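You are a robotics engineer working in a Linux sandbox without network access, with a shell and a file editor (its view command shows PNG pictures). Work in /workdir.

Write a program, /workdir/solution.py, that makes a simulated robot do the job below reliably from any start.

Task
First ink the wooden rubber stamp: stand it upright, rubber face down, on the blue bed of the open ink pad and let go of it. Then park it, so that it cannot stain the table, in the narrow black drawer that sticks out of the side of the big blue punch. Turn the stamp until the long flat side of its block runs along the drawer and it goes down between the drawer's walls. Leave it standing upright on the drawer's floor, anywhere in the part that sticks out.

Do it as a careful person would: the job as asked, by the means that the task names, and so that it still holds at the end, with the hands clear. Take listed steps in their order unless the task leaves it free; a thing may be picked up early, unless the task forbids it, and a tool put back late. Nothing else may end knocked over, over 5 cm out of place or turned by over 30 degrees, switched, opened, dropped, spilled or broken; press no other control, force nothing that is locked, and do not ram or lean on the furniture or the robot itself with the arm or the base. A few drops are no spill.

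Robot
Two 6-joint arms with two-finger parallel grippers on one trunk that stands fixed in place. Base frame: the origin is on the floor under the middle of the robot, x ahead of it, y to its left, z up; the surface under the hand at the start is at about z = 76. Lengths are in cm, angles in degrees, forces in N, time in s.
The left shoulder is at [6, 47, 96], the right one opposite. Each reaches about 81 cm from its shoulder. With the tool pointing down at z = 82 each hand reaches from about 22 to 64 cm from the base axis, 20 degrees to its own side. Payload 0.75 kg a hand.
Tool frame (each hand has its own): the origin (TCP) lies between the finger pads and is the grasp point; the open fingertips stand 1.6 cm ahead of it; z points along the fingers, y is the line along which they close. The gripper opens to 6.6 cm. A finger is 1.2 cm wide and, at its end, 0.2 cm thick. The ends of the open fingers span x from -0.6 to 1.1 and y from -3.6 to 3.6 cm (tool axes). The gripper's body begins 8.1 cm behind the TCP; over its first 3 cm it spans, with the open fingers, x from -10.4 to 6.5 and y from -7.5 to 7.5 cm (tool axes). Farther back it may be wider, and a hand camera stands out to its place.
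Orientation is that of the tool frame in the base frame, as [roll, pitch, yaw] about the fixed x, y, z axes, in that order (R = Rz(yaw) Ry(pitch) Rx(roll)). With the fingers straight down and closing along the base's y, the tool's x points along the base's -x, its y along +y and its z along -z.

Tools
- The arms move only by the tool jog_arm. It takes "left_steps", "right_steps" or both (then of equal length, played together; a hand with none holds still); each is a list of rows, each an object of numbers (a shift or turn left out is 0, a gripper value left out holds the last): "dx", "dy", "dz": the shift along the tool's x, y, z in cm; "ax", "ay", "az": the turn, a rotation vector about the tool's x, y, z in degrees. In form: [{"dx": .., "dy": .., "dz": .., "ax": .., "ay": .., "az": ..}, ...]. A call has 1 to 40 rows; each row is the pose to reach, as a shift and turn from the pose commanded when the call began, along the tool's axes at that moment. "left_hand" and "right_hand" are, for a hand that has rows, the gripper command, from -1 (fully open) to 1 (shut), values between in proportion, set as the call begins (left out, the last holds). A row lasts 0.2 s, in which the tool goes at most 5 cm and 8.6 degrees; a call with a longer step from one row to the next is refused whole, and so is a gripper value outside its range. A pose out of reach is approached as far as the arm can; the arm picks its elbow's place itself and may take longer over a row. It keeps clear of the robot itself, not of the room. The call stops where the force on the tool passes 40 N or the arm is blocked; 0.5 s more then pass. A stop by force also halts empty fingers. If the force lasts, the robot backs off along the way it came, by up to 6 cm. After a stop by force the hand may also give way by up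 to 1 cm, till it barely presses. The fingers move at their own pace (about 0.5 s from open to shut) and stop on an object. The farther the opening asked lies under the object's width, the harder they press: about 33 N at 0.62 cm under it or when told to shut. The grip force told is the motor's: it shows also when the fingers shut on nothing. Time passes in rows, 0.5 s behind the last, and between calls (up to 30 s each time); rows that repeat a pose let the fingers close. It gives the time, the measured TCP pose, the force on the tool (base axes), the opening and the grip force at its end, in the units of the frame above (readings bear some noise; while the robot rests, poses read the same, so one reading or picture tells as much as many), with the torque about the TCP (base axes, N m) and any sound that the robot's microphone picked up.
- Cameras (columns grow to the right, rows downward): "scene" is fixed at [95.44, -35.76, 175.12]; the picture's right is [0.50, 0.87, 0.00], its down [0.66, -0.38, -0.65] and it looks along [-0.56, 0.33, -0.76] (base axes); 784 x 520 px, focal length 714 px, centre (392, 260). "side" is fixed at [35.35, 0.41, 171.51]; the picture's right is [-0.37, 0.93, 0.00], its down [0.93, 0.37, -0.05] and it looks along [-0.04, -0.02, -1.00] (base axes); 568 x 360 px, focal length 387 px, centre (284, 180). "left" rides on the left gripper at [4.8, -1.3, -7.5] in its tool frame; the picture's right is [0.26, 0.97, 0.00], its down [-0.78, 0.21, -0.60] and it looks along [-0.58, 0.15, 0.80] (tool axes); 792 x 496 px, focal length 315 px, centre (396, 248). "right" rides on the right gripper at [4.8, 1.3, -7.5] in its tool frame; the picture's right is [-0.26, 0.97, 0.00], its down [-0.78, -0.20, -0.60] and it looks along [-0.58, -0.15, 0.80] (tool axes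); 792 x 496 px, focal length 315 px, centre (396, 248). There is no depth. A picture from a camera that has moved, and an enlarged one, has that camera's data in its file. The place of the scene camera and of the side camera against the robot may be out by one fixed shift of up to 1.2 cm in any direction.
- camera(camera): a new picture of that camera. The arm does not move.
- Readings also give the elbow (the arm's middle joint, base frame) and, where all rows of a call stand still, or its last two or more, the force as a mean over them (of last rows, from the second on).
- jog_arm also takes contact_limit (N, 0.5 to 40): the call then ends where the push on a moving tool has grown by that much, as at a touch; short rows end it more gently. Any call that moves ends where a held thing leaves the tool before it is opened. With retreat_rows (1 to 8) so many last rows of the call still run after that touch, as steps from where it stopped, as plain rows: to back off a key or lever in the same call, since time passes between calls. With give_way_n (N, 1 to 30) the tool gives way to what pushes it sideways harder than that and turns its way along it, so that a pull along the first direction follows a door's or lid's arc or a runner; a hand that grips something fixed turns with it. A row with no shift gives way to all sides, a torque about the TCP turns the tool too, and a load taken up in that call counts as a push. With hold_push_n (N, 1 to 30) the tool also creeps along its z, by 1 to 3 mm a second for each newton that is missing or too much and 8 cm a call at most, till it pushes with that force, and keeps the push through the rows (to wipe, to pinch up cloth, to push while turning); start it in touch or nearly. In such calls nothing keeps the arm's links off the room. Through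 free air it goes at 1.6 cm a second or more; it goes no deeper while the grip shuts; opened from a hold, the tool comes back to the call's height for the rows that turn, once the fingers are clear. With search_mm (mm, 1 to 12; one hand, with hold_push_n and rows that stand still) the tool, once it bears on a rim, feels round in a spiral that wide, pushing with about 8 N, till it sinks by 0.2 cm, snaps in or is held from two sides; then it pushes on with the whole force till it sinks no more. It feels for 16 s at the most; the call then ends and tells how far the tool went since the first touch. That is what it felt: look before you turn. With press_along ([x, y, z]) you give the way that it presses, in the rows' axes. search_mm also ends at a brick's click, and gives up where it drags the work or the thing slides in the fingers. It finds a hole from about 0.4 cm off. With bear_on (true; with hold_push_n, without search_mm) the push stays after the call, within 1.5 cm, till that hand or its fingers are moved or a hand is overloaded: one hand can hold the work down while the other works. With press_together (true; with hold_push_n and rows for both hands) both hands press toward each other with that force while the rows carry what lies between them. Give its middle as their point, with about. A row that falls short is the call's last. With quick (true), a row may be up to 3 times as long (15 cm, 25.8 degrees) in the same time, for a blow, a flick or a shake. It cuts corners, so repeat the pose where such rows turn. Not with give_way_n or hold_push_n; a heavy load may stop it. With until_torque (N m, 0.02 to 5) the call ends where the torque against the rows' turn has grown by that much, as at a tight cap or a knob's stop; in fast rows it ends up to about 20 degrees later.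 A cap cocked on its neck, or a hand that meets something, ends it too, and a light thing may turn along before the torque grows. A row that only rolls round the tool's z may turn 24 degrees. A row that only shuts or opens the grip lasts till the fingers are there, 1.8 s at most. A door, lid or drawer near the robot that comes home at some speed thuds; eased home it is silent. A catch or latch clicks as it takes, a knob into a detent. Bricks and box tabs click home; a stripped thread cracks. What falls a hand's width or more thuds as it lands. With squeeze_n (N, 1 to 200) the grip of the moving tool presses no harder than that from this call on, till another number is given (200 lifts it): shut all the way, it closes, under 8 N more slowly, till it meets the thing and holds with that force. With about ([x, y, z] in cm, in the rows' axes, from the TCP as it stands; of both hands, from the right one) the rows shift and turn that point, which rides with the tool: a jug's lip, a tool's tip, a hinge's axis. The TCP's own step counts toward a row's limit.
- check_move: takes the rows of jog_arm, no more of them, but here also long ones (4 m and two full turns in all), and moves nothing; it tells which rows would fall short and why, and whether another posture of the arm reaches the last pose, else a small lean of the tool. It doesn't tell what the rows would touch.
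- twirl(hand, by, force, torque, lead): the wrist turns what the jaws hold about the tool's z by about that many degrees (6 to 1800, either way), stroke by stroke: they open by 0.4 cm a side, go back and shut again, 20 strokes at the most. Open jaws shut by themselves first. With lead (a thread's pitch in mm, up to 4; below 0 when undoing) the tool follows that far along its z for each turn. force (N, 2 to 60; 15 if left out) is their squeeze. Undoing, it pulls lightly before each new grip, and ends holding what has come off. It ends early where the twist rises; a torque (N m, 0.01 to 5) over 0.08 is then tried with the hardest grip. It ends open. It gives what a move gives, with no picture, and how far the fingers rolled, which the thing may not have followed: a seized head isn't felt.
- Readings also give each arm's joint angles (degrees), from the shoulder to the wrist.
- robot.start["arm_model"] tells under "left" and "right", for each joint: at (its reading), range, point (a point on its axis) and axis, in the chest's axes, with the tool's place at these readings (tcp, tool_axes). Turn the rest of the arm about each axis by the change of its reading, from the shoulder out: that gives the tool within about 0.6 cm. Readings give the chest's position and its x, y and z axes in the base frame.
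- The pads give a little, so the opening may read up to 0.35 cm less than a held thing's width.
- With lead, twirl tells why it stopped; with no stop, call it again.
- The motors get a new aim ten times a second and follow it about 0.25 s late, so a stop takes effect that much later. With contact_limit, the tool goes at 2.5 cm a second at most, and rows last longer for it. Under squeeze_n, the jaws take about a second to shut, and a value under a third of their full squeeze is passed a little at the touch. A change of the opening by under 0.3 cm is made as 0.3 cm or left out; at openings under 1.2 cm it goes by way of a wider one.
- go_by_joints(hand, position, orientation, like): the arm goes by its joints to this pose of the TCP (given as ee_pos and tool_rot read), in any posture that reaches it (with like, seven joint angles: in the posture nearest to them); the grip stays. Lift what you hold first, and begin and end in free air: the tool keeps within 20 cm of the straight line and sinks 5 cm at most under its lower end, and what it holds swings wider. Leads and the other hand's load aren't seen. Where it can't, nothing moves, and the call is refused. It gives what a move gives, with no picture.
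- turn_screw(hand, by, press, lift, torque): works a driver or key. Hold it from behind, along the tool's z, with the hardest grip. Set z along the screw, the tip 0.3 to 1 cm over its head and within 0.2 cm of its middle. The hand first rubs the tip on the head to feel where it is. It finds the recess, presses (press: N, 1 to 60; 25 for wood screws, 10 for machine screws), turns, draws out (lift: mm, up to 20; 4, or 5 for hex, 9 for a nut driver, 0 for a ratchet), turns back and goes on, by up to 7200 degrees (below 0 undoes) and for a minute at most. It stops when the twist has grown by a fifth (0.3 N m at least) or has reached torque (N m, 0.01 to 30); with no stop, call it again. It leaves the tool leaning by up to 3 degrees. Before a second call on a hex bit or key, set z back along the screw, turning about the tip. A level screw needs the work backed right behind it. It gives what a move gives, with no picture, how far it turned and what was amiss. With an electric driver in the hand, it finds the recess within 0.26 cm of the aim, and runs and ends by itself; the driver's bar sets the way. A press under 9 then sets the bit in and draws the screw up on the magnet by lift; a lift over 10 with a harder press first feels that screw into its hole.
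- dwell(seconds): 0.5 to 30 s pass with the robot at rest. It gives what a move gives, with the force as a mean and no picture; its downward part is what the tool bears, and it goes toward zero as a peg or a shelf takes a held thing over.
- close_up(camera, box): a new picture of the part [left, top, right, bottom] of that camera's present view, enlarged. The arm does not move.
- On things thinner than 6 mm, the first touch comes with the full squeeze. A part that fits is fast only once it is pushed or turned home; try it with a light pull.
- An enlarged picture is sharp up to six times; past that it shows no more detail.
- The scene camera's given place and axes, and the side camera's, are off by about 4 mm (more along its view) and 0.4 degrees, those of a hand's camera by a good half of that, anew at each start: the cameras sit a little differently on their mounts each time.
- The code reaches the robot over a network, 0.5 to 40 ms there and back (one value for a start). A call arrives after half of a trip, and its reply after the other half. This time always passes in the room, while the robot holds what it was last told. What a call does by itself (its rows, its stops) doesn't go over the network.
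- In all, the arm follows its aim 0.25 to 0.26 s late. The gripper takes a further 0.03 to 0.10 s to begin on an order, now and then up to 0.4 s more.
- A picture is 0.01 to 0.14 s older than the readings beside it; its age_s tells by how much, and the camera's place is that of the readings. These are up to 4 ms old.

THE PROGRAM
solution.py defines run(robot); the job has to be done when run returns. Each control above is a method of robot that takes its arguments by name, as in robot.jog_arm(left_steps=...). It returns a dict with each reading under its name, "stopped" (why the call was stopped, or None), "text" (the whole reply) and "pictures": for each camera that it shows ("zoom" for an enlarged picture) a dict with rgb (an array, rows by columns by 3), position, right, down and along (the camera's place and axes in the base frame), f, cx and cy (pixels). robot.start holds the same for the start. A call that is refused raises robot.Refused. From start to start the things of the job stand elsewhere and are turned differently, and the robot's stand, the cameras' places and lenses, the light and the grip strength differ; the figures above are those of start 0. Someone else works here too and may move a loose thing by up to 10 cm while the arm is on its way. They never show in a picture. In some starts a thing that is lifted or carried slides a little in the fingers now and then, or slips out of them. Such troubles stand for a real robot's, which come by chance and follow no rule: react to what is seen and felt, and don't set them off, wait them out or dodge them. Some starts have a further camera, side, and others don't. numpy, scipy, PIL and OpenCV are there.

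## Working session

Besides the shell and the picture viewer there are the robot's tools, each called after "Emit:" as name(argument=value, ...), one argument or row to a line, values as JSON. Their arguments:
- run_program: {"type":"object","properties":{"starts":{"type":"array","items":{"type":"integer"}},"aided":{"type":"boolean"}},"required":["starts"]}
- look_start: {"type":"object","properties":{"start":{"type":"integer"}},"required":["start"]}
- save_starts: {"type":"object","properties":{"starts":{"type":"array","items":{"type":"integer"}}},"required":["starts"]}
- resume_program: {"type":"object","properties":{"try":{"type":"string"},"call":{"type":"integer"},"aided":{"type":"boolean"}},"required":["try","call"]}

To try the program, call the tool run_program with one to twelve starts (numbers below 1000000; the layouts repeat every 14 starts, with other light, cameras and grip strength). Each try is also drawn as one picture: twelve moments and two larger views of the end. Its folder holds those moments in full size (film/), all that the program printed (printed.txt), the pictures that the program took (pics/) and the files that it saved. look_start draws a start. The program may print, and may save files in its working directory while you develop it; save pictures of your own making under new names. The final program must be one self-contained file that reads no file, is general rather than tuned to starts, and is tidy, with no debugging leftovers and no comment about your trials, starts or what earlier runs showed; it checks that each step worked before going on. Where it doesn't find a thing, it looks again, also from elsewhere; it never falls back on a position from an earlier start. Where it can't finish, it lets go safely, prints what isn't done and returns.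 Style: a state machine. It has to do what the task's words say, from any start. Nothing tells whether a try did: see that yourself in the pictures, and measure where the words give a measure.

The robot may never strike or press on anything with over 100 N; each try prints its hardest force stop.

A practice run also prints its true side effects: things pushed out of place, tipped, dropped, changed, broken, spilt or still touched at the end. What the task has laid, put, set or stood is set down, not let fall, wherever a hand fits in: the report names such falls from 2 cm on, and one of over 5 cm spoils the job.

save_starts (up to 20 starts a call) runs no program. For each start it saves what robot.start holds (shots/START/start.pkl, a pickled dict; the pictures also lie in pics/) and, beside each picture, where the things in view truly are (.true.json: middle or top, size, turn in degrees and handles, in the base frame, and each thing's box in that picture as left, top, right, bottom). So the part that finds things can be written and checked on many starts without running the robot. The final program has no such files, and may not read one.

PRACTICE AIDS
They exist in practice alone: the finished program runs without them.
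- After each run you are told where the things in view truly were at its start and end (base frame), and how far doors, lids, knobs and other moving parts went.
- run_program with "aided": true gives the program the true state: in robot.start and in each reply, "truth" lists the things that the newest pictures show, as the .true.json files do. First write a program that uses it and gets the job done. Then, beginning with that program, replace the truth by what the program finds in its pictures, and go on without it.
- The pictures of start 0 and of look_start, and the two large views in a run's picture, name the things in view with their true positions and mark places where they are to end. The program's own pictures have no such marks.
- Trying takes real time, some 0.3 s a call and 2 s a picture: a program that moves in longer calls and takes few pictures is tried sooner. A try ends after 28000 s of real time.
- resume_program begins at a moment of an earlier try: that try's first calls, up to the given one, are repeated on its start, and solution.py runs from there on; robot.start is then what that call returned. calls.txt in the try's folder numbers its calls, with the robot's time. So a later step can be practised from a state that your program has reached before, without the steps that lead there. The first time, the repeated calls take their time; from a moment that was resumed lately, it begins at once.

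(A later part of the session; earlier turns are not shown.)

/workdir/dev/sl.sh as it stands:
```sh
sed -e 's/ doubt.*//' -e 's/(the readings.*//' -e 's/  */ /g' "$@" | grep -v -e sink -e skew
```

Emit:
run_program(
  starts=[44,45,48,52],
  aided=true,
)

```text
start 44: the program ran to its end; ended at 108 s after 77 calls; force stops 0; side effects: none; picture: runs/021_start44/film.png
truly, at the start (base frame, cm): rubber stamp middle [39.0, -17.0, 79.9], turned -90.0 degrees; ink pad top [32.1, -0.7, 77.4], turned -136.0 degrees; punch drawer top [54.2, 13.4, 77.8], turned -90.0 degrees; ink pad middle [34.6, -3.3, 76.8], turned -136.0 degrees; sponge middle [31.0, -32.0, 77.6]; upper rubber roller middle [62.0, -23.0, 85.1], turned to -0.0 degrees (shut 0.0, open 360.0); chad drawer middle [54.2, 11.9, 78.2], slid to 12.0 (shut 0.0, open 12.0); punch lever middle [60.0, 26.0, 101.9], turned to -0.0 degrees (shut 0.0, open 62.0); coil punch middle [50.0, 26.0, 81.6], turned -90.0 degrees; lower rubber roller middle [62.0, -23.0, 80.7], turned to -0.0 degrees (shut 0.0, open 360.0); coil roller middle [64.0, -23.0, 81.6], turned -90.0 degrees; roller switch middle [69.9, -34.0, 87.9], turned to -13.0 degrees (shut -13.0, open 13.0)
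truly, at the end (base frame, cm): rubber stamp middle [55.6, 2.4, 81.7], turned -88.0 degrees; ink pad top [32.1, -0.7, 77.4], turned -136.0 degrees; punch drawer top [54.2, 13.4, 77.8], turned -90.0 degrees; sponge middle [31.0, -32.0, 77.6]; shoe box middle [51.3, 67.2, 81.6], turned -93.0 degrees; binding coil middle [51.5, 65.2, 77.8], turned -93.0 degrees; punch lever middle [60.0, 26.0, 101.9], turned to -0.0 degrees (shut 0.0, open 62.0); coil punch middle [50.0, 26.0, 81.6], turned -90.0 degrees; binding coil middle [51.1, 69.5, 77.8], turned -93.0 degrees; upper rubber roller middle [62.0, -23.0, 85.1], turned to -0.0 degrees (shut 0.0, open 360.0); roller switch middle [69.9, -34.0, 87.9], turned to -13.0 degrees (shut -13.0, open 13.0); lower rubber roller middle [62.0, -23.0, 80.7], turned to -0.0 degrees (shut 0.0, open 360.0)
truly, parts that move: upper rubber roller turns from 0 (shut) to 360 (open) degrees: -0 at the start, -0 to -0 on the way, -0 at the end; chad drawer slides from 0 (shut) to 120 (open) mm: 120 at the start, 120 to 120 on the way, 120 at the end; punch lever turns from 0 (shut) to 62 (open) degrees: -0 at the start, -0 to -0 on the way, -0 at the end; lower rubber roller turns from 0 (shut) to 360 (open) degrees: -0 at the start, -0 to -0 on the way, -0 at the end; roller switch turns from -13 (shut) to 13 (open) degrees: -13 at the start, -13 to -13 on the way, -13 at the end
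END inked True parked True {}
['blind']

start 45: the program ran to its end; ended at 107 s after 73 calls; force stops 0; side effects: none; picture: runs/021_start45/film.png
truly, at the start (base frame, cm): rubber stamp middle [39.0, -12.0, 79.9], turned -90.0 degrees; ink pad top [34.0, 2.7, 77.4], turned 89.0 degrees; punch drawer top [54.2, 18.4, 77.8], turned -90.0 degrees; sponge middle [31.0, -27.0, 77.6]; ink pad middle [30.4, 2.8, 76.8], turned 89.0 degrees; punch lever middle [60.0, 31.0, 101.9], turned to -0.0 degrees (shut 0.0, open 62.0); upper rubber roller middle [62.0, -18.0, 85.1], turned to -0.0 degrees (shut 0.0, open 360.0); chad drawer middle [54.2, 16.9, 78.2], slid to 12.0 (shut 0.0, open 12.0); lower rubber roller middle [62.0, -18.0, 80.7], turned to -0.0 degrees (shut 0.0, open 360.0); coil punch middle [50.0, 31.0, 81.6], turned -90.0 degrees; coil roller middle [64.0, -18.0, 81.6], turned -90.0 degrees; roller switch middle [69.9, -29.0, 87.9], turned to -13.0 degrees (shut -13.0, open 13.0)
truly, at the end (base frame, cm): rubber stamp middle [54.8, 6.5, 81.7], turned -91.0 degrees; ink pad top [34.0, 2.7, 77.4], turned 89.0 degrees; punch drawer top [54.2, 18.4, 77.8], turned -90.0 degrees; sponge middle [31.0, -27.0, 77.6]; punch lever middle [60.0, 31.0, 101.9], turned to -0.0 degrees (shut 0.0, open 62.0); coil punch middle [50.0, 31.0, 81.6], turned -90.0 degrees; chad drawer middle [54.2, 16.9, 78.2], slid to 12.0 (shut 0.0, open 12.0); roller switch middle [69.9, -29.0, 87.9], turned to -13.0 degrees (shut -13.0, open 13.0)
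truly, parts that move: punch lever turns from 0 (shut) to 62 (open) degrees: -0 at the start, -0 to -0 on the way, -0 at the end; upper rubber roller turns from 0 (shut) to 360 (open) degrees: -0 at the start, -0 to -0 on the way, -0 at the end; chad drawer slides from 0 (shut) to 120 (open) mm: 120 at the start, 120 to 120 on the way, 120 at the end; lower rubber roller turns from 0 (shut) to 360 (open) degrees: -0 at the start, -0 to -0 on the way, -0 at the end; roller switch turns from -13 (shut) to 13 (open) degrees: -13 at the start, -13 to -13 on the way, -13 at the end
END inked True parked True {}
['blind']

start 48: the program ran to its end; ended at 1616 s after 423 calls; force stops 0; side effects: none; picture: runs/021_start48/film.png
truly, at the start (base frame, cm): rubber stamp middle [22.6, -39.6, 79.9], turned -135.0 degrees; ink pad top [29.3, -22.1, 77.4], turned 147.0 degrees; punch drawer top [54.9, -28.8, 77.8], turned -135.0 degrees; upper rubber roller middle [34.6, -60.1, 85.1], turned to -0.0 degrees (shut 0.0, open 360.0); lower rubber roller middle [34.6, -60.1, 80.7], turned to -0.0 degrees (shut 0.0, open 360.0); coil roller middle [36.1, -61.5, 81.6], turned -135.0 degrees; ink pad middle [27.3, -25.2, 76.8], turned 147.0 degrees; roller switch middle [32.5, -73.5, 87.9], turned to -13.0 degrees (shut -13.0, open 13.0); chad drawer middle [53.8, -29.9, 78.2], slid to 12.0 (shut 0.0, open 12.0)
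truly, at the end (base frame, cm): rubber stamp middle [22.6, -39.6, 79.9], turned -135.0 degrees; ink pad top [29.3, -22.1, 77.4], turned 147.0 degrees; punch drawer top [54.9, -28.8, 77.8], turned -135.0 degrees; upper rubber roller middle [34.6, -60.1, 85.1], turned to -0.0 degrees (shut 0.0, open 360.0); lower rubber roller middle [34.6, -60.1, 80.7], turned to -0.0 degrees (shut 0.0, open 360.0); coil roller middle [36.1, -61.5, 81.6], turned -135.0 degrees; roller switch middle [32.5, -73.5, 87.9], turned to -13.0 degrees (shut -13.0, open 13.0); ink pad middle [27.3, -25.2, 76.8], turned 147.0 degrees; chad drawer middle [53.8, -29.9, 78.2], slid to 12.0 (shut 0.0, open 12.0); punch lever middle [67.9, -24.0, 101.9], turned to -0.0 degrees (shut 0.0, open 62.0); glue stick middle [67.9, -59.4, 80.8], turned -135.0 degrees; coil roller cord middle [50.7, -79.1, 77.1]
truly, parts that move: upper rubber roller turns from 0 (shut) to 360 (open) degrees: -0 at the start, -0 to -0 on the way, -0 at the end; lower rubber roller turns from 0 (shut) to 360 (open) degrees: -0 at the start, -0 to -0 on the way, -0 at the end; roller switch turns from -13 (shut) to 13 (open) degrees: -13 at the start, -13 to -13 on the way, -13 at the end; chad drawer slides from 0 (shut) to 120 (open) mm: 120 at the start, 120 to 120 on the way, 120 at the end; punch lever turns from 0 (shut) to 62 (open) degrees: -0 at the start, -0 to -0 on the way, -0 at the end
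END inked False parked False {'could not find the ink pad': 5, 'could not find the stamp': 9}
['blind']

start 52: the program ran to its end; ended at 594 s after 332 calls; force stops 12, the hardest at 50 N; side effects: stamp tipped; picture: runs/021_start52/film.png
truly, at the start (base frame, cm): rubber stamp middle [44.0, -12.0, 79.9], turned -90.0 degrees; ink pad top [47.6, 5.2, 77.4], turned 108.0 degrees; punch drawer top [59.2, 18.4, 77.8], turned -90.0 degrees; ink pad middle [44.1, 4.1, 76.8], turned 108.0 degrees; sponge middle [36.0, -27.0, 77.6]; chad drawer middle [59.2, 16.9, 78.2], slid to 12.0 (shut 0.0, open 12.0); coil punch middle [55.0, 31.0, 81.6], turned -90.0 degrees; punch lever middle [65.0, 31.0, 101.9], turned to -0.0 degrees (shut 0.0, open 62.0); upper rubber roller middle [67.0, -18.0, 85.1], turned to -0.0 degrees (shut 0.0, open 360.0); lower rubber roller middle [67.0, -18.0, 80.7], turned to -0.0 degrees (shut 0.0, open 360.0); coil roller middle [69.0, -18.0, 81.6], turned -90.0 degrees; roller switch middle [74.9, -29.0, 87.9], turned to -13.0 degrees (shut -13.0, open 13.0)
truly, at the end (base frame, cm): rubber stamp middle [54.5, 20.3, 82.6], turned -74.0 degrees; ink pad top [47.6, 5.2, 77.4], turned 108.0 degrees; punch drawer top [59.2, 18.4, 77.8], turned -90.0 degrees; sponge middle [36.0, -27.0, 77.6]; coil punch middle [55.0, 31.0, 81.6], turned -90.0 degrees; punch lever middle [65.0, 31.0, 101.9], turned to -0.0 degrees (shut 0.0, open 62.0); shoe box middle [56.3, 72.2, 81.6], turned -93.0 degrees
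truly, parts that move: chad drawer slides from 0 (shut) to 120 (open) mm: 120 at the start, 120 to 120 on the way, 120 at the end; punch lever turns from 0 (shut) to 62 (open) degrees: -0 at the start, -0 to -0 on the way, -0 at the end; upper rubber roller turns from 0 (shut) to 360 (open) degrees: -0 at the start, -0 to -0 on the way, -0 at the end; lower rubber roller turns from 0 (shut) to 360 (open) degrees: -0 at the start, -0 to -0 on the way, -0 at the end; roller switch turns from -13 (shut) to 13 (open) degrees: -13 at the start, -13 to -13 on the way, -13 at the end
END inked True parked False {'stopped in row 22 (left hand): the force on ': 2, 'the drawer was out of reach with that grasp': 3, 'the stamp was not where it had been seen': 6, 'stopped in row 16 (left hand): the force on ': 1, 'stopped in row 1 (left hand): the force on t': 4, 'stopped in row 24 (left hand): the force on ': 1, 'stopped in row 2 (left hand): the force on t': 3, 'stopped in row 3 (
['blind']
```

```bash
cd /workdir/dev; cat /tmp/false.txt | cut -c1-900; sed -e 's/ pad \[.*//' -e 's/  */ /g' -e 's/ doubt.*//' ../runs/021_start44/log.txt | grep -e drawer_around; sed -e 's/ pad \[.*//' -e 's/  */ /g' -e 's/ doubt.*//' ../runs/021_start44/log.txt | tail -42 | cut -c1-160
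```

```text
 drawer_around [65.09 30.65 73.53] y-90 t3.3 0.44 80
 drawer_around [54.84 6.83 76.26] y-89 t2.1 0.69 103
 #53 camera right true [32.1, -0.8, 81.5] -136.0 0
 follow [31.76 0.02 77.77] y48 t0.4 share 0.87 cover 1.00 shown 0.98
 held [ 0.13 0.03 -0.6 ] axis [-0.71 -0.01 -0.71] open 2.62
TRANSFER
 #54 camera right true [32.1, -0.8, 81.5] -136.0 0
 follow [31.76 0.03 77.78] y48 t0.4 share 0.88 cover 1.00 shown 0.98
 held [ 0.12 0.03 -0.6 ] axis [-0.71 -0.01 -0.71] open 2.62
ALIGN
 #57 camera right true [47.2, -0.9, 85.2] -93.0 2
 follow [46.73 -0.15 81.58] y91 t0.6 share 0.89 cover 0.99 shown 0.96
 held [ 0.21 -0.02 -0.65] axis [-0.71 -0.01 -0.71] open 2.62
 drawer True [55.27 2.95 77.9 ] y-85 t0.0 0.43/47 0.35/63 0.55/55 0.45/55 0.51/51
 #59 camera right true [55.6, 2.6, 85.0] -88.0 3
 follow [55.26 3.25 81.36] y96 t0.4 share 0.87 cover 0.99 shown 0.96
 held [ 0.22 -0.01 -0.68] axis [-0.7 -0. -0.71] open 2.62
 drawer False [55.27 2.95 77.9 ] y-85 t0.0 0.41/17 0.83/9 0.44/17 0.29/31 0.86/9
LOWER
 #60 sink [55.89, 3.46, 86.83] [-8.5, -9.6, 2.6]
 #61 sink [55.95, 3.52, 86.83] [7.3, 8.2, 3.8]
 #62 sink [55.83, 3.39, 86.27] [8.7, 9.9, 2.7]
 #63 sink [55.96, 3.24, 86.19] [0.9, -0.4, 3.4]
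 #64 sink [55.83, 3.27, 85.84] [-10.4, -12.7, 2.0]
 #65 sink [55.76, 3.3, 85.49] [-7.5, -8.6, 4.3]
 #66 sink [55.78, 3.37, 85.38] [-1.7, -1.5, 4.4]
 #67 sink [55.75, 3.43, 84.99] [0.4, 1.7, 4.7]
 #68 sink [55.79, 3.53, 84.78] [4.3, 5.5, 3.8]
 #69 sink [55.73, 3.42, 84.19] [-4.5, -4.6, 3.1]
 #70 sink [55.72, 3.36, 83.99] [-8.6, -11.3, 5.8]
 #71 sink [55.78, 3.45, 84.01] [5.8, 6.6, 5.3]
 #72 sink [55.8, 3.46, 83.99] [-15.3, -16.4, 7.6]
 #73 camera right true [55.7, 2.4, 81.8] -88.0 2
 follow [55.37 3.05 78.1 ] y96 t0.3 share 0.88 cover 0.99 shown 0.96
 held [ 0.22 -0.06 -0.66] axis [-0.7 -0.01 -0.71] open 2.62
RELEASE
CHECK
 #76 camera right true [55.6, 2.4, 81.7] -88.0 0
 follow [55.43 3.4 78.09] y96 t2.5 share 0.90 cover 1.00 shown 1.00
 find_stamp None
 skew [1.35 2.69 0.01] mount [-0.07 0.15 0.1 ]
 drawer True [53.44 2.41 78.26] y-87 t0.0 0.69/55 0.46/55 0.65/54 0.67/52 0.64/53
WITHDRAW
END inked True parked True {}
```

```bash
cd /workdir/dev; sh sl.sh ../runs/021_start52/log.txt | sed -e 's/ pad \[.*//' | grep -e drawer_around | head; sh sl.sh ../runs/021_start52/log.txt | sed -e 's/ pad \[.*//' | awk '/^CHECK/{f=1} f' | cut -c1-170 | head -48
```

```text
 drawer_around [71.16 38.05 75.44] y-93 t1.1 0.57 67
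 drawer_around [71.43 45.5 75.27] y-90 t0.5 0.60 67
CHECK
 #38 camera right true [47.9, 5.5, 81.3] -72.0 0
 follow [48.03 5.65 77.29] y109 t1.0 share 0.94 cover 1.00 shown 1.00
 find_stamp None
 follow [47.5 5.29 77.29] y109 t0.1 share 1.00 cover 1.00 shown 0.17
CHOOSE
 plan left 6.5 heading 10 lean 40
 plan right 729.2 heading 70 lean 60
APPROACH
CLOSE_IN
 #42 camera left true [47.9, 5.5, 81.3] -72.0 0
 follow [47.74 4.83 77.64] y107 t0.9 share 0.94 cover 1.00 shown 0.99
 find_stamp None
 #45 camera left true [47.9, 5.5, 81.3] -72.0 0
 follow [47.52 4.89 77.61] y107 t0.1 share 0.92 cover 1.00 shown 1.00
 find_stamp None
 #47 camera left true [47.9, 5.5, 81.3] -72.0 0
 follow [47.51 4.88 77.59] y107 t0.6 share 0.88 cover 1.00 shown 1.00
 find_stamp None
GRASP
 #49 camera left true [48.0, 5.2, 81.3] -72.0 0
 follow [47.68 4.58 77.63] y107 t0.4 share 0.92 cover 1.00 shown 0.99
 held [ 0.29 0.02 -0.24] axis [-0.65 -0.01 -0.76] open 2.68
TRANSFER
 #50 camera left true [48.0, 5.2, 81.3] -72.0 0
 follow [47.69 4.58 77.63] y107 t0.4 share 0.92 cover 1.00 shown 0.99
 held [ 0.29 0.02 -0.24] axis [-0.65 -0.01 -0.76] open 2.68
 #53 jog_arm STOPPED stopped in row 22 (left hand): the force on the tool passed its limit at 40 N 
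 #53 ['stops so far: 1, the hardest at 40 N', 'stopped in row 22 (left hand): the force on the tool passed its limit at 40 N 
 TROUBLE Trouble('stopped in row 22 (left hand): the force on the tool passed its limit at 40 N 
RECOVER
TRANSFER
 #54 camera left true [55.2, 19.7, 85.4] -78.0 48
 follow [54.97 18. 81.59] y95 t24.3 share 0.43 cover 0.68 shown 0.90
 follow [52.02 18.1 82.73] y90 t45.9 share 0.80 cover 1.00 shown 0.49
 held [ 0.34 -0.05 -0.83] axis [-0.94 0.3 -0.15] open 2.57
PUT_BACK
 #55 ['stops so far: 1, the hardest at 40 N']
 #56 ['stops so far: 1, the hardest at 40 N']
 #57 ['stops so far: 1, the hardest at 40 N']
 #58 ['stops so far: 1, the hardest at 40 N']
 #59 ['stops so far: 1, the hardest at 40 N']
 #60 ['stops so far: 1, the hardest at 40 N']
 #61 ['stops so far: 1, the hardest at 40 N']
 #62 ['stops so far: 1, the hardest at 40 N']
 #63 ['stops so far: 1, the hardest at 40 N']
 #64 ['stops so far: 1, the hardest at 40 N']
 #65 ['stops so far: 1, the hardest at 40 N']
```

```bash
cd /workdir/dev && wc -l parts/*.py && cat /tmp/false.txt; cat build.sh inj.sh; ps aux | grep python | head
```

```text
  161 parts/10_geometry.py
  127 parts/20_shapes.py
  171 parts/30_edges.py
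  177 parts/35_outlines.py
  214 parts/40_robot.py
  146 parts/50_plan.py
   92 parts/55_places.py
  340 parts/60_job.py
   58 parts/90_log.py
   45 parts/95_inject.py
 1531 total
cd /workdir/dev/parts
if [ "$1" = final ]; then cat [0-8]*.py > /workdir/solution.py; else cat [0-8]*.py 90_log.py $@ > /workdir/solution.py; fi
python3 -c "import ast;ast.parse(open('/workdir/solution.py').read())"; date
# usage: sh inj.sh SEED kind kind ...
cd /workdir/dev; seed=$1; shift
k=$(python3 -c "import sys;print(sys.argv[1:])" "$@")
sed -e "s/= KINDS/= $k/" -e "s/SEED/$seed/" parts/95_inject.py > /tmp/inj.py
sh build.sh /tmp/inj.py
agent     7312  0.0  0.0   4320  2620 ?        S    08:19   0:00 grep python
```

```bash
cd /workdir/dev && cat parts/10_geometry.py parts/20_shapes.py parts/30_edges.py
```

```text
from collections import namedtuple
from itertools import product

import cv2
import numpy as np
from scipy import ndimage
from scipy.spatial.transform import Rotation

# ---------------------------------------------------------------------------
# Geometry. Lengths are in cm, angles in degrees, poses are 4 x 4 matrices.
# ---------------------------------------------------------------------------

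TABLE = 76.0
UP = np.array([0.0, 0.0, 1.0])


def norm(v):
    return np.linalg.norm(v, axis=-1)


def unit(v):
    return v / np.maximum(norm(v), 1e-9)[..., None]


def wrap(angle, period=360.0):
    return (angle + period / 2) % period - period / 2


def turn(vector):
    return Rotation.from_rotvec(vector, degrees=True).as_matrix()


def turn_vector(matrix):
    return Rotation.from_matrix(matrix).as_rotvec(degrees=True)


def frame(place, axes=np.eye(3)):
    pose = np.eye(4)
    pose[:3, :3], pose[:3, 3] = axes, place
    return pose


def level(place, yaw):
    return frame(place, turn(yaw * UP))


def bearing(vector):
    return np.degrees(np.arctan2(vector[..., 1], vector[..., 0]))


def yaw_of(pose):
    return bearing(pose[:3, 0])


def tilt_of(pose):
    return np.degrees(np.arccos(np.clip(pose[2, 2], -1, 1)))


def laid_flat(pose, height):
    return level(np.r_[pose[:2, 3], height], yaw_of(pose))


def inverse(pose):
    return frame(-pose[:3, :3].T @ pose[:3, 3], pose[:3, :3].T)


def carry(pose, points):
    """Points given in the pose's own axes, in the axes that the pose is given in."""
    return np.asarray(points, float) @ pose[:3, :3].T + pose[:3, 3]


def shifted(pose, shift):
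    return frame(pose[:3, 3] + shift, pose[:3, :3])


def turned(pose, matrix):
    return frame(pose[:3, 3], matrix @ pose[:3, :3])


def nudged(pose, step):
    """The pose shifted by step[:3] and turned on the spot by step[3:]."""
    return frame(pose[:3, 3] + step[:3], turn(step[3:]) @ pose[:3, :3])


def step_between(start, end):
    return np.r_[end[:3, 3] - start[:3, 3], turn_vector(end[:3, :3] @ start[:3, :3].T)]


def within_reach(points):
    return (points[..., 0] > 12) & (points[..., 0] < 85) & (np.abs(points[..., 1]) < 90)


def white_balance(rgb):
    """Gains for red, green and blue that leave grey things with the same slight blue in any picture."""
    pixels = cv2.resize(rgb, None, fx=0.2, fy=0.2, interpolation=cv2.INTER_AREA).reshape(-1, 3)
    tints = np.log(pixels[(pixels.min(axis=1) > 20) & (pixels.max(axis=1) < 245)]) - [-0.06, 0.01, 0.05]
    tints -= tints.mean(axis=1, keepdims=True)
    cast = np.zeros(3)
    for radius in (0.3, 0.2, 0.12):
        cast = np.median(np.vstack([cast, tints[norm(tints - cast) < radius]]), axis=0)
    return np.exp(-0.85 * cast).astype(np.float32)


class View:
    """A picture together with its camera.

    hidden marks what the hand and its load cover; slack is how far the camera may be out in its
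    height and in its two tilts; whole is the view that an enlargement is part of.
    """

    def __init__(self, picture, camera=None, whole=None):
        self.camera, self.whole = camera, whole or self
        self.rgb = np.asarray(picture["rgb"], np.float32)
        self.size = np.array(self.rgb.shape[1::-1])
        self.eye = np.array(picture["position"], float)
        self.axes = np.array([picture[key] for key in ("right", "down", "along")], float)
        self.f = picture["f"]
        self.centre = np.array([picture["cx"], picture["cy"]]) - 0.5
        self.smooth = cv2.GaussianBlur(self.rgb, (0, 0), 0.9) * white_balance(self.whole.rgb)
        self.hue, self.sat, self.val = cv2.split(cv2.cvtColor(self.smooth, cv2.COLOR_RGB2HSV))
        self.light = np.log(self.smooth.mean(axis=2) + 10)
        self.blueness = np.log((self.smooth[..., 2] + 6) / (self.smooth[..., 0] + 6))
        self.hidden = np.zeros(self.val.shape, bool)
        self.slack = np.zeros(3)

    def turn_about(self, point, matrix):
        self.eye = point + matrix @ (self.eye - point)
        self.axes = self.axes @ matrix.T

    def depth(self, points):
        return (points - self.eye) @ self.axes[2]

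    def scale(self, point):
        """Pixels per cm at a point."""
        return self.f / max(self.depth(point), 5.0)

    def project(self, points):
        local = (points - self.eye) @ self.axes.T
        return self.centre + self.f * local[..., :2] / np.maximum(local[..., 2:], 1e-3)

    def holds(self, pixels, border=2):
        return np.all((pixels >= border) & (pixels <= self.size - 1 - border), axis=-1)

    def shows(self, pixels):
        """Which pixels lie in the picture with nothing of the robot's in front."""
        spots = np.clip(np.rint(pixels), 0, self.size - 1).astype(int)
        return self.holds(pixels, 4) & ~self.hidden[spots[..., 1], spots[..., 0]]

    def rays(self, pixels):
        flat = (np.asarray(pixels, float) - self.centre) / self.f
        return unit(flat @ self.axes[:2] + self.axes[2])

    def on_level(self, pixels, height):
        rays = self.rays(pixels)
        return self.eye + rays * (height - self.eye[2]) / np.minimum(rays[..., 2:], -1e-3)


def sample(image, pixels):
    return ndimage.map_coordinates(image, [pixels[..., 1], pixels[..., 0]], order=1, mode="nearest")


# ---------------------------------------------------------------------------
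# Shapes of the things, each in its own axes.
# ---------------------------------------------------------------------------

# Stamp: origin in the middle of the rubber face, x along the block, z up the handle.
KNOB = np.array([0.0, 0.0, 6.2])
KNOB_RADIUS = 1.6
WAIST = np.array([0.0, 0.0, 3.3])
BLOCK = (np.array([0.0, 0.0, 1.03]), np.array([3.1, 1.5, 0.73]), 0.32)  # middle, half size, rounding
RUBBER = (np.array([0.0, 0.0, 0.17]), np.array([2.95, 1.35, 0.17]), 0.05)
LABEL = (np.array([0.0, 1.5, 0.8]), np.array([2.5, 0.02, 0.67]), 0.02)
HANDLE_HEIGHTS = np.linspace(2.0, KNOB[2], 15)
HANDLE_RADII = np.interp(HANDLE_HEIGHTS, [2.0, 3.5, 4.0, 6.0, 6.2], [0.89, 0.72, 0.82, 1.57, KNOB_RADIUS])

# Ink pad: origin in the middle of the top of the bed, x along its long side.
BED_HEIGHT = 1.4
BED = (np.array([0.0, 0.0, -0.2]), np.array([5.0, 3.1, 0.2]), 0.2)

# Punch: origin on the table where the drawer leaves the housing, x out along the drawer.
CHAD_HEIGHT = 1.2
TRAY = np.array([6.0, 0.0, 3.0])  # middle of the part that sticks out
DRAWER_BOXES = np.array([
    [[-3.0, -3.35, 1.0], [11.6, 3.35, 1.2]],     # floor
    [[-3.0, -3.35, 1.0], [11.6, -3.15, 4.0]],    # side walls
    [[-3.0, 3.15, 1.0], [11.6, 3.35, 4.0]],
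    [[11.4, -3.35, 1.0], [11.6, 3.35, 4.0]],     # end wall
    [[12.2, -3.75, 1.0], [12.55, 3.75, 4.6]],    # front plate
    [[12.5, -0.9, 1.9], [14.4, 0.9, 3.7]]])      # pull
PUNCH_BOXES = np.array([
    [[-36.0, -20.2, 0.4], [-0.2, -3.8, 4.6]],    # paper table
    [[-36.0, -3.8, 4.2], [0.0, 3.8, 4.8]],       # bridge over the drawer
    [[-36.0, 3.8, 0.4], [-0.2, 11.8, 4.6]],      # back of the base
    [[-36.0, 1.2, 4.8], [-0.2, 11.5, 11.0]],     # head
    [[-36.0, -0.6, 5.5], [-0.6, 1.2, 10.3]],     # bar in front of the head
    [[-0.2, 4.1, 6.8], [1.6, 7.5, 10.2]],        # hub of the lever
    [[0.0, 5.0, 8.5], [1.6, 6.6, 32.0]],         # arm of the lever
    [[-36.0, 4.5, 30.7], [1.0, 7.1, 33.3]]])     # handle of the lever
ALL_BOXES = np.concatenate([DRAWER_BOXES, PUNCH_BOXES])


def grid(xs, ys, zs):
    return np.array([[x, y, z] for x in xs for y in ys for z in zs], float)


def box_edges(low, high):
    corners = grid(*zip(low, high))
    return [(corners[i], corners[i | bit]) for i in range(8) for bit in (1, 2, 4) if not i & bit]


def cut_up(edges, length):
    """Short pieces of the edges, as an array of pairs of points."""
    pieces = []
    for start, end in np.array(edges, float):
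        points = np.linspace(start, end, int(round(norm(end - start) / length)) + 1)
        pieces += zip(points[:-1], points[1:])
    return np.array(pieces)


DRAWER_EDGES = cut_up(
    [((0, side * y, z), (11.4, side * y, z)) for side in (-1, 1)
     for y, z in ((3.35, 4.0), (3.15, 4.0), (3.15, 1.2), (3.35, 1.0))]
    + [((x, -3.15, z), (x, 3.15, z)) for x, z in ((11.6, 4.0), (11.4, 1.2), (0, 4.8), (0, 4.2))]
    + box_edges(*DRAWER_BOXES[4])
    + [((-0.2, a, z), (-0.2, b, z)) for a, b in ((-14, -4.2), (4.2, 11)) for z in (0.4, 4.6)]
    + [((-8, y, z), (-0.8, y, z)) for y, z in ((-3.8, 4.8), (-0.6, 10.3))], 1.2)


def ray_hits(origin, rays, boxes):
    """How far each ray goes before it enters each box (inf for a miss)."""
    rays = np.where(np.abs(rays) < 1e-9, 1e-9, rays)
    times = (boxes - origin) / rays[:, None, None, :]
    enter, leave = times.min(axis=2).max(axis=-1), times.max(axis=2).min(axis=-1)
    return np.where((enter < leave) & (enter > 0), enter, np.inf)


def rays_past_box(origin, rays, box):
    """By how much each ray misses a rounded box (negative where it passes through)."""
    middle, half, rounding = box
    first = unit(np.cross(rays, [0.31, 0.52, 0.13]))[:, None]
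    second = np.cross(rays[:, None], first)
    angles = np.linspace(0, np.pi, 8, endpoint=False)[:, None]
    across = np.concatenate([unit(np.cross(rays[:, None], np.eye(3))),
                             first * np.cos(angles) + second * np.sin(angles)], axis=1)
    return (np.abs(across @ (middle - origin)) - np.abs(across) @ (half - rounding)).max(axis=1) - rounding


def rays_past_stamp(origin, rays):
    """By how much each ray misses the stamp's wood, some of which the rubber may hide."""
    to_axis = HANDLE_HEIGHTS[:, None] * UP - origin
    handle = np.sqrt(np.maximum(norm(to_axis) ** 2 - (rays @ to_axis.T) ** 2, 0)) - HANDLE_RADII
    gaps = np.minimum(handle.min(axis=1), rays_past_box(origin, rays, BLOCK))
    return gaps if origin[2] > 0 else np.maximum(gaps, -rays_past_box(origin, rays, RUBBER))


def rays_past_labelled_stamp(origin, rays):
    """The same when the long side that bears the label is the one in view."""
    mirror = [1, np.copysign(1, origin[1]), 1]
    gaps = rays_past_stamp(origin, rays)
    return np.maximum(gaps, -rays_past_box(origin * mirror, rays * mirror, LABEL)) if abs(origin[1]) > 2 else gaps


def rays_past_bed(origin, rays):
    return rays_past_box(origin, rays, BED)


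# gaps: by how much rays miss it; pivot: what it turns about in a fit; filling: points all over it.
Shape = namedtuple("Shape", "gaps pivot filling")
STAMP_SHAPE = Shape(rays_past_stamp, KNOB, np.vstack([
    grid(np.linspace(-2.6, 2.6, 7), (-1, 0, 1), (1.2, 1.6)), grid([0], [0], HANDLE_HEIGHTS),
    KNOB + grid(*[(-0.7, 0, 0.7)] * 3)]))
STAMP_SHAPES = [STAMP_SHAPE, STAMP_SHAPE._replace(gaps=rays_past_labelled_stamp)]
BED_SHAPE = Shape(rays_past_bed, np.zeros(3), grid(np.linspace(-4.6, 4.6, 16), np.linspace(-2.7, 2.7, 10), [0]))
FACE = grid((-3.1, 3.1), (-1.5, 1.5), [0])


def lowest_of(stamp):
    return min(carry(stamp, FACE)[:, 2].min(), carry(stamp, KNOB)[2] - KNOB_RADIUS)


def is_upright(stamp):
    return tilt_of(stamp) < 10


def has_fallen(stamp):
    return tilt_of(stamp) > 45


# ---------------------------------------------------------------------------
# Seeing dark things (the drawer, the fingers) by their straight edges.
# ---------------------------------------------------------------------------

class EdgeMatch:
    """How well pieces of edge fit a picture at a pose and at small steps from it.

    sides is 1 or -1 where the picture must turn blue on that side of a piece, else 0.
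    """

    def __init__(self, view, pose, pieces, sides, reach):
        ends = view.project(carry(pose, pieces))
        along = ends[:, 1] - ends[:, 0]
        across = unit(along) @ np.array([[0.0, 1.0], [-1.0, 0.0]])
        self.reach = int(reach)
        offsets = np.arange(-self.reach - 2, self.reach + 3)
        spots = ends[:, None, 0] + np.linspace(0.1, 0.9, 5)[:, None] * along[:, None]
        spots = spots[:, :, None] + offsets[:, None] * across[:, None, None]
        light, blue = (sample(image, spots) for image in (view.light, view.blueness))
        light = np.abs(np.median(light[..., 3:-1] - light[..., 1:-3], axis=1))
        blue = np.maximum(np.median(blue[..., 4:] - blue[..., :-4], axis=1) * sides[:, None], 0)
        raw = light / 0.06 + blue / 0.12
        peaks = raw >= ndimage.maximum_filter1d(raw, 3)
        strength = light ** 2 / (light ** 2 + 0.06 ** 2) + 1.5 * blue ** 2 / (blue ** 2 + 0.15 ** 2)
        self.seen = view.shows(spots[:, 2, 2:-2])
        self.peaks = strength * peaks * self.seen
        self.most = 1 + 1.5 * np.abs(sides)
        middles = pieces.mean(axis=1)
        here = view.project(carry(pose, middles))
        self.slopes = np.stack([((view.project(carry(nudged(pose, 0.01 * step), middles)) - here)
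                                 * across).sum(axis=1) / 0.01 for step in np.eye(6)], axis=1)

    def table(self, blur):
        """The fit of each piece at each offset, forgiving misses of about blur pixels."""
        span = np.arange(-int(3 * blur), int(3 * blur) + 1)
        best = ndimage.grey_dilation(np.log(self.peaks + 1e-6), structure=-(span[None] / blur) ** 2 / 2)
        return np.where(self.seen, np.exp(best), 0.3 * self.most[:, None])

    def columns(self, steps):
        return np.clip(np.rint(steps @ self.slopes.T).astype(int) + self.reach, 0, 2 * self.reach)

    def best_step(self, spread, taken, sigma, blurs):
        """Search among steps of about this spread; taken + step is expected within sigma."""
        random = np.random.default_rng(0)
        steps = np.zeros((1, 6))
        for blur in blurs:
            tries = random.normal(size=(3000, 6)) * spread * blur / blurs[0]
            tries *= random.choice([1.0, 0.4] if len(steps) == 1 else [0.5, 0.2, 0.08], (len(tries), 1))
            steps = np.vstack([steps, steps[random.integers(len(steps), size=len(tries))] + tries])
            scores = self.table(blur)[np.arange(len(self.most)), self.columns(steps)].sum(axis=1)
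            scores -= (((taken + steps) / np.maximum(sigma, 1e-3)) ** 2).sum(axis=1) / 2
            steps = steps[np.argsort(-scores)[:20]]
        return steps[0]

    def rating(self, blur):
        """The share of the visible edges that the picture bears out, and how many are visible."""
        seen = self.seen[:, self.reach]
        return self.table(blur)[seen, self.reach].sum() / max(self.most[seen].sum(), 1), int(seen.sum())


def match_drawer(view, pose, reach):
    """The EdgeMatch of the drawer, reach in cm. It turns about the middle of the tray."""
    boxes = ALL_BOXES - TRAY
    pieces = DRAWER_EDGES - TRAY
    eye = carry(inverse(pose), view.eye)
    sight = pieces.mean(axis=1) - eye
    ends = view.project(carry(pose, pieces))
    keep = ((ray_hits(eye, unit(sight), boxes).min(axis=1) > norm(sight) - 0.1)
            & (view.depth(carry(pose, pieces)).min(axis=1) > 3) & (norm(ends[:, 1] - ends[:, 0]) > 2))
    pieces, sight = pieces[keep], sight[keep]
    aside = 0.12 * unit(np.cross(sight, pieces[:, 1] - pieces[:, 0]))
    dark = []
    for sign in (-1, 1):
        hits = ray_hits(eye, unit(sight + sign * aside), boxes)
        dark.append(np.isfinite(hits.min(axis=1)) & (hits.argmin(axis=1) < len(DRAWER_BOXES)))
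    scale = view.scale(pose[:3, 3])
    return EdgeMatch(view, pose, pieces, 1.0 * dark[0] - dark[1], reach * scale + 6)


def fit_drawer(view, guess, sigma, rounds=(1.0, 0.3, 0.1)):
    """The punch's pose near the guess, the share of its edges that fit, and their number."""
    first = pose = guess @ frame(TRAY)
    scale = view.scale(pose[:3, 3])
    fine = max(1.2, 0.06 * scale)
    for share in rounds:
        spread = share * np.asarray(sigma)
        match = match_drawer(view, pose, 3 * spread[0] + 0.2 * spread[5])
        blurs = np.geomspace(max(0.3 * spread[0] * scale, 1.3 * fine), fine, 4)
        pose = nudged(pose, match.best_step(spread, step_between(first, pose), sigma, blurs))
    return (pose @ frame(-TRAY), *match_drawer(view, pose, 0.3).rating(fine))


def chad_heaps(view):
    """Places where small white flecks lie on something dark and grey, the likeliest first."""
    scale = view.scale(view.on_level(view.size / 2, TABLE))
    size = 2 * int(0.9 * scale) + 1
    disc = cv2.getStructuringElement(cv2.MORPH_ELLIPSE, (size, size))
    ground = cv2.morphologyEx(view.light, cv2.MORPH_OPEN, disc)
    width = max(0.5, 0.15 * scale)
    xx, xy, yy = (ndimage.gaussian_filter(view.light, width, order=order) * (width ** 2 + 0.8)
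                  for order in ((0, 2), (1, 1), (2, 0)))
    roundness = -(xx + yy) / 2 - np.hypot((xx - yy) / 2, xy)
    blue = cv2.blur(view.blueness, (2 * size, 2 * size))
    flecks = ((roundness > 0.03) & (roundness == cv2.dilate(roundness, np.ones((3, 3))))
              & (view.light - ground > 0.35) & (ground < np.log(110)) & (view.sat < 0.33)
              & (blue < 0.4) & (blue > -0.2))
    rows, columns = np.nonzero(flecks)
    points = view.on_level(np.c_[columns, rows], TABLE + CHAD_HEIGHT)
    weights = np.minimum(roundness[flecks], 0.1) * within_reach(points)
    heaps = []
    while len(heaps) < 4 and weights.any():
        near = norm(points[:, None] - points) < 3.5
        members = near[np.argmax(near @ weights)]
        heaps.append(np.average(points[members], axis=0, weights=weights[members]))
        weights = weights * (norm(points - heaps[-1]) > 7)
    return heaps


def drawer_around(view, heap):
    """The best fit of the drawer around a heap of chads, whichever way it points."""
    sigma = np.r_[1.6, 1.6, view.slack / 2, 6]
    spot = np.r_[heap[:2], TABLE]
    rough = [fit_drawer(view, level(spot, yaw) @ frame([-TRAY[0], 0, 0]), sigma, rounds=(1.0,))
             for yaw in range(0, 360, 15)]
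    rough.sort(key=lambda fit: -fit[1] * min(fit[2], 70))
    return max((fit_drawer(view, fit[0], sigma, rounds=(0.5, 0.2, 0.1)) for fit in rough[:4]),
               key=lambda fit: fit[1] * min(fit[2], 70))


def find_punch(view, least):
    """The pose of the punch, wherever its drawer is, or None."""
    for heap in chad_heaps(view):
        pose, rating, count = drawer_around(view, heap)
        if rating > least and count > 50 and abs(pose[2, 3] - TABLE) < 2.2:
            return pose
    return None


def finger_edges(opening):
    """The outline of both fingertips as the hand's camera sees it, in tool axes."""
    near, far = np.array([0.88, 0.08, 1.6]), np.array([-0.13, 0.04, 1.6])
    outline = np.array([[0.93, 2.7, -0.7], near, far, [-1.06, 0.17, -1.6]]) + [0, opening / 2, 0]
    one = cut_up(list(zip(outline[:-1], outline[1:])), 0.3)
    return np.concatenate([one, one[:, ::-1] * [1, -1, 1]])


def camera_offset(view, tool, opening):
    """Where the fingers appear against where they are (tool axes), and how well they fit."""
    pieces = finger_edges(opening)
    sides = np.full(len(pieces), 1.0)
    sigma = np.array([0.3, 0.3, 0.3, 0, 0, 0])
    pose = tool
    for share in (1.0, 0.3):
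        match = EdgeMatch(view, pose, pieces, sides, 40 * share + 4)
        blurs = np.geomspace(4 * share + 1, 1.2, 3)
        pose = nudged(pose, match.best_step(share * sigma, step_between(tool, pose), sigma, blurs))
    return (inverse(tool) @ pose)[:3, 3], EdgeMatch(view, pose, pieces, sides, 8).rating(1.5)[0]


def finger_mask(view, tool, opening):
    """The pixels of a hand's picture that its fingers may cover."""
    section = np.array([[0.95, -0.05, 1.7], [-0.2, -0.05, 1.7], [1.0, 0.3, 1.7], [1.05, 3.7, -1.6],
                        [2.1, 0.0, -3.0], [2.3, 2.5, -3.0], [-3.4, 0.0, -5.5], [1.0, 0.0, -5.5],
                        [1.0, 6.0, -3.4], [1.0, 6.0, -6.5], [-3.4, 6.0, -6.5]]) + [0, opening / 2, 0]
    mask = np.zeros(view.val.shape, np.uint8)
    for side in (-1, 1):
        pixels = np.clip(view.project(carry(tool, section * [1, side, 1])), -3000, 3000)
        cv2.fillConvexPoly(mask, cv2.convexHull(pixels.astype(np.int32)), 1)
    return cv2.dilate(mask, np.ones((5, 5))) > 0
```

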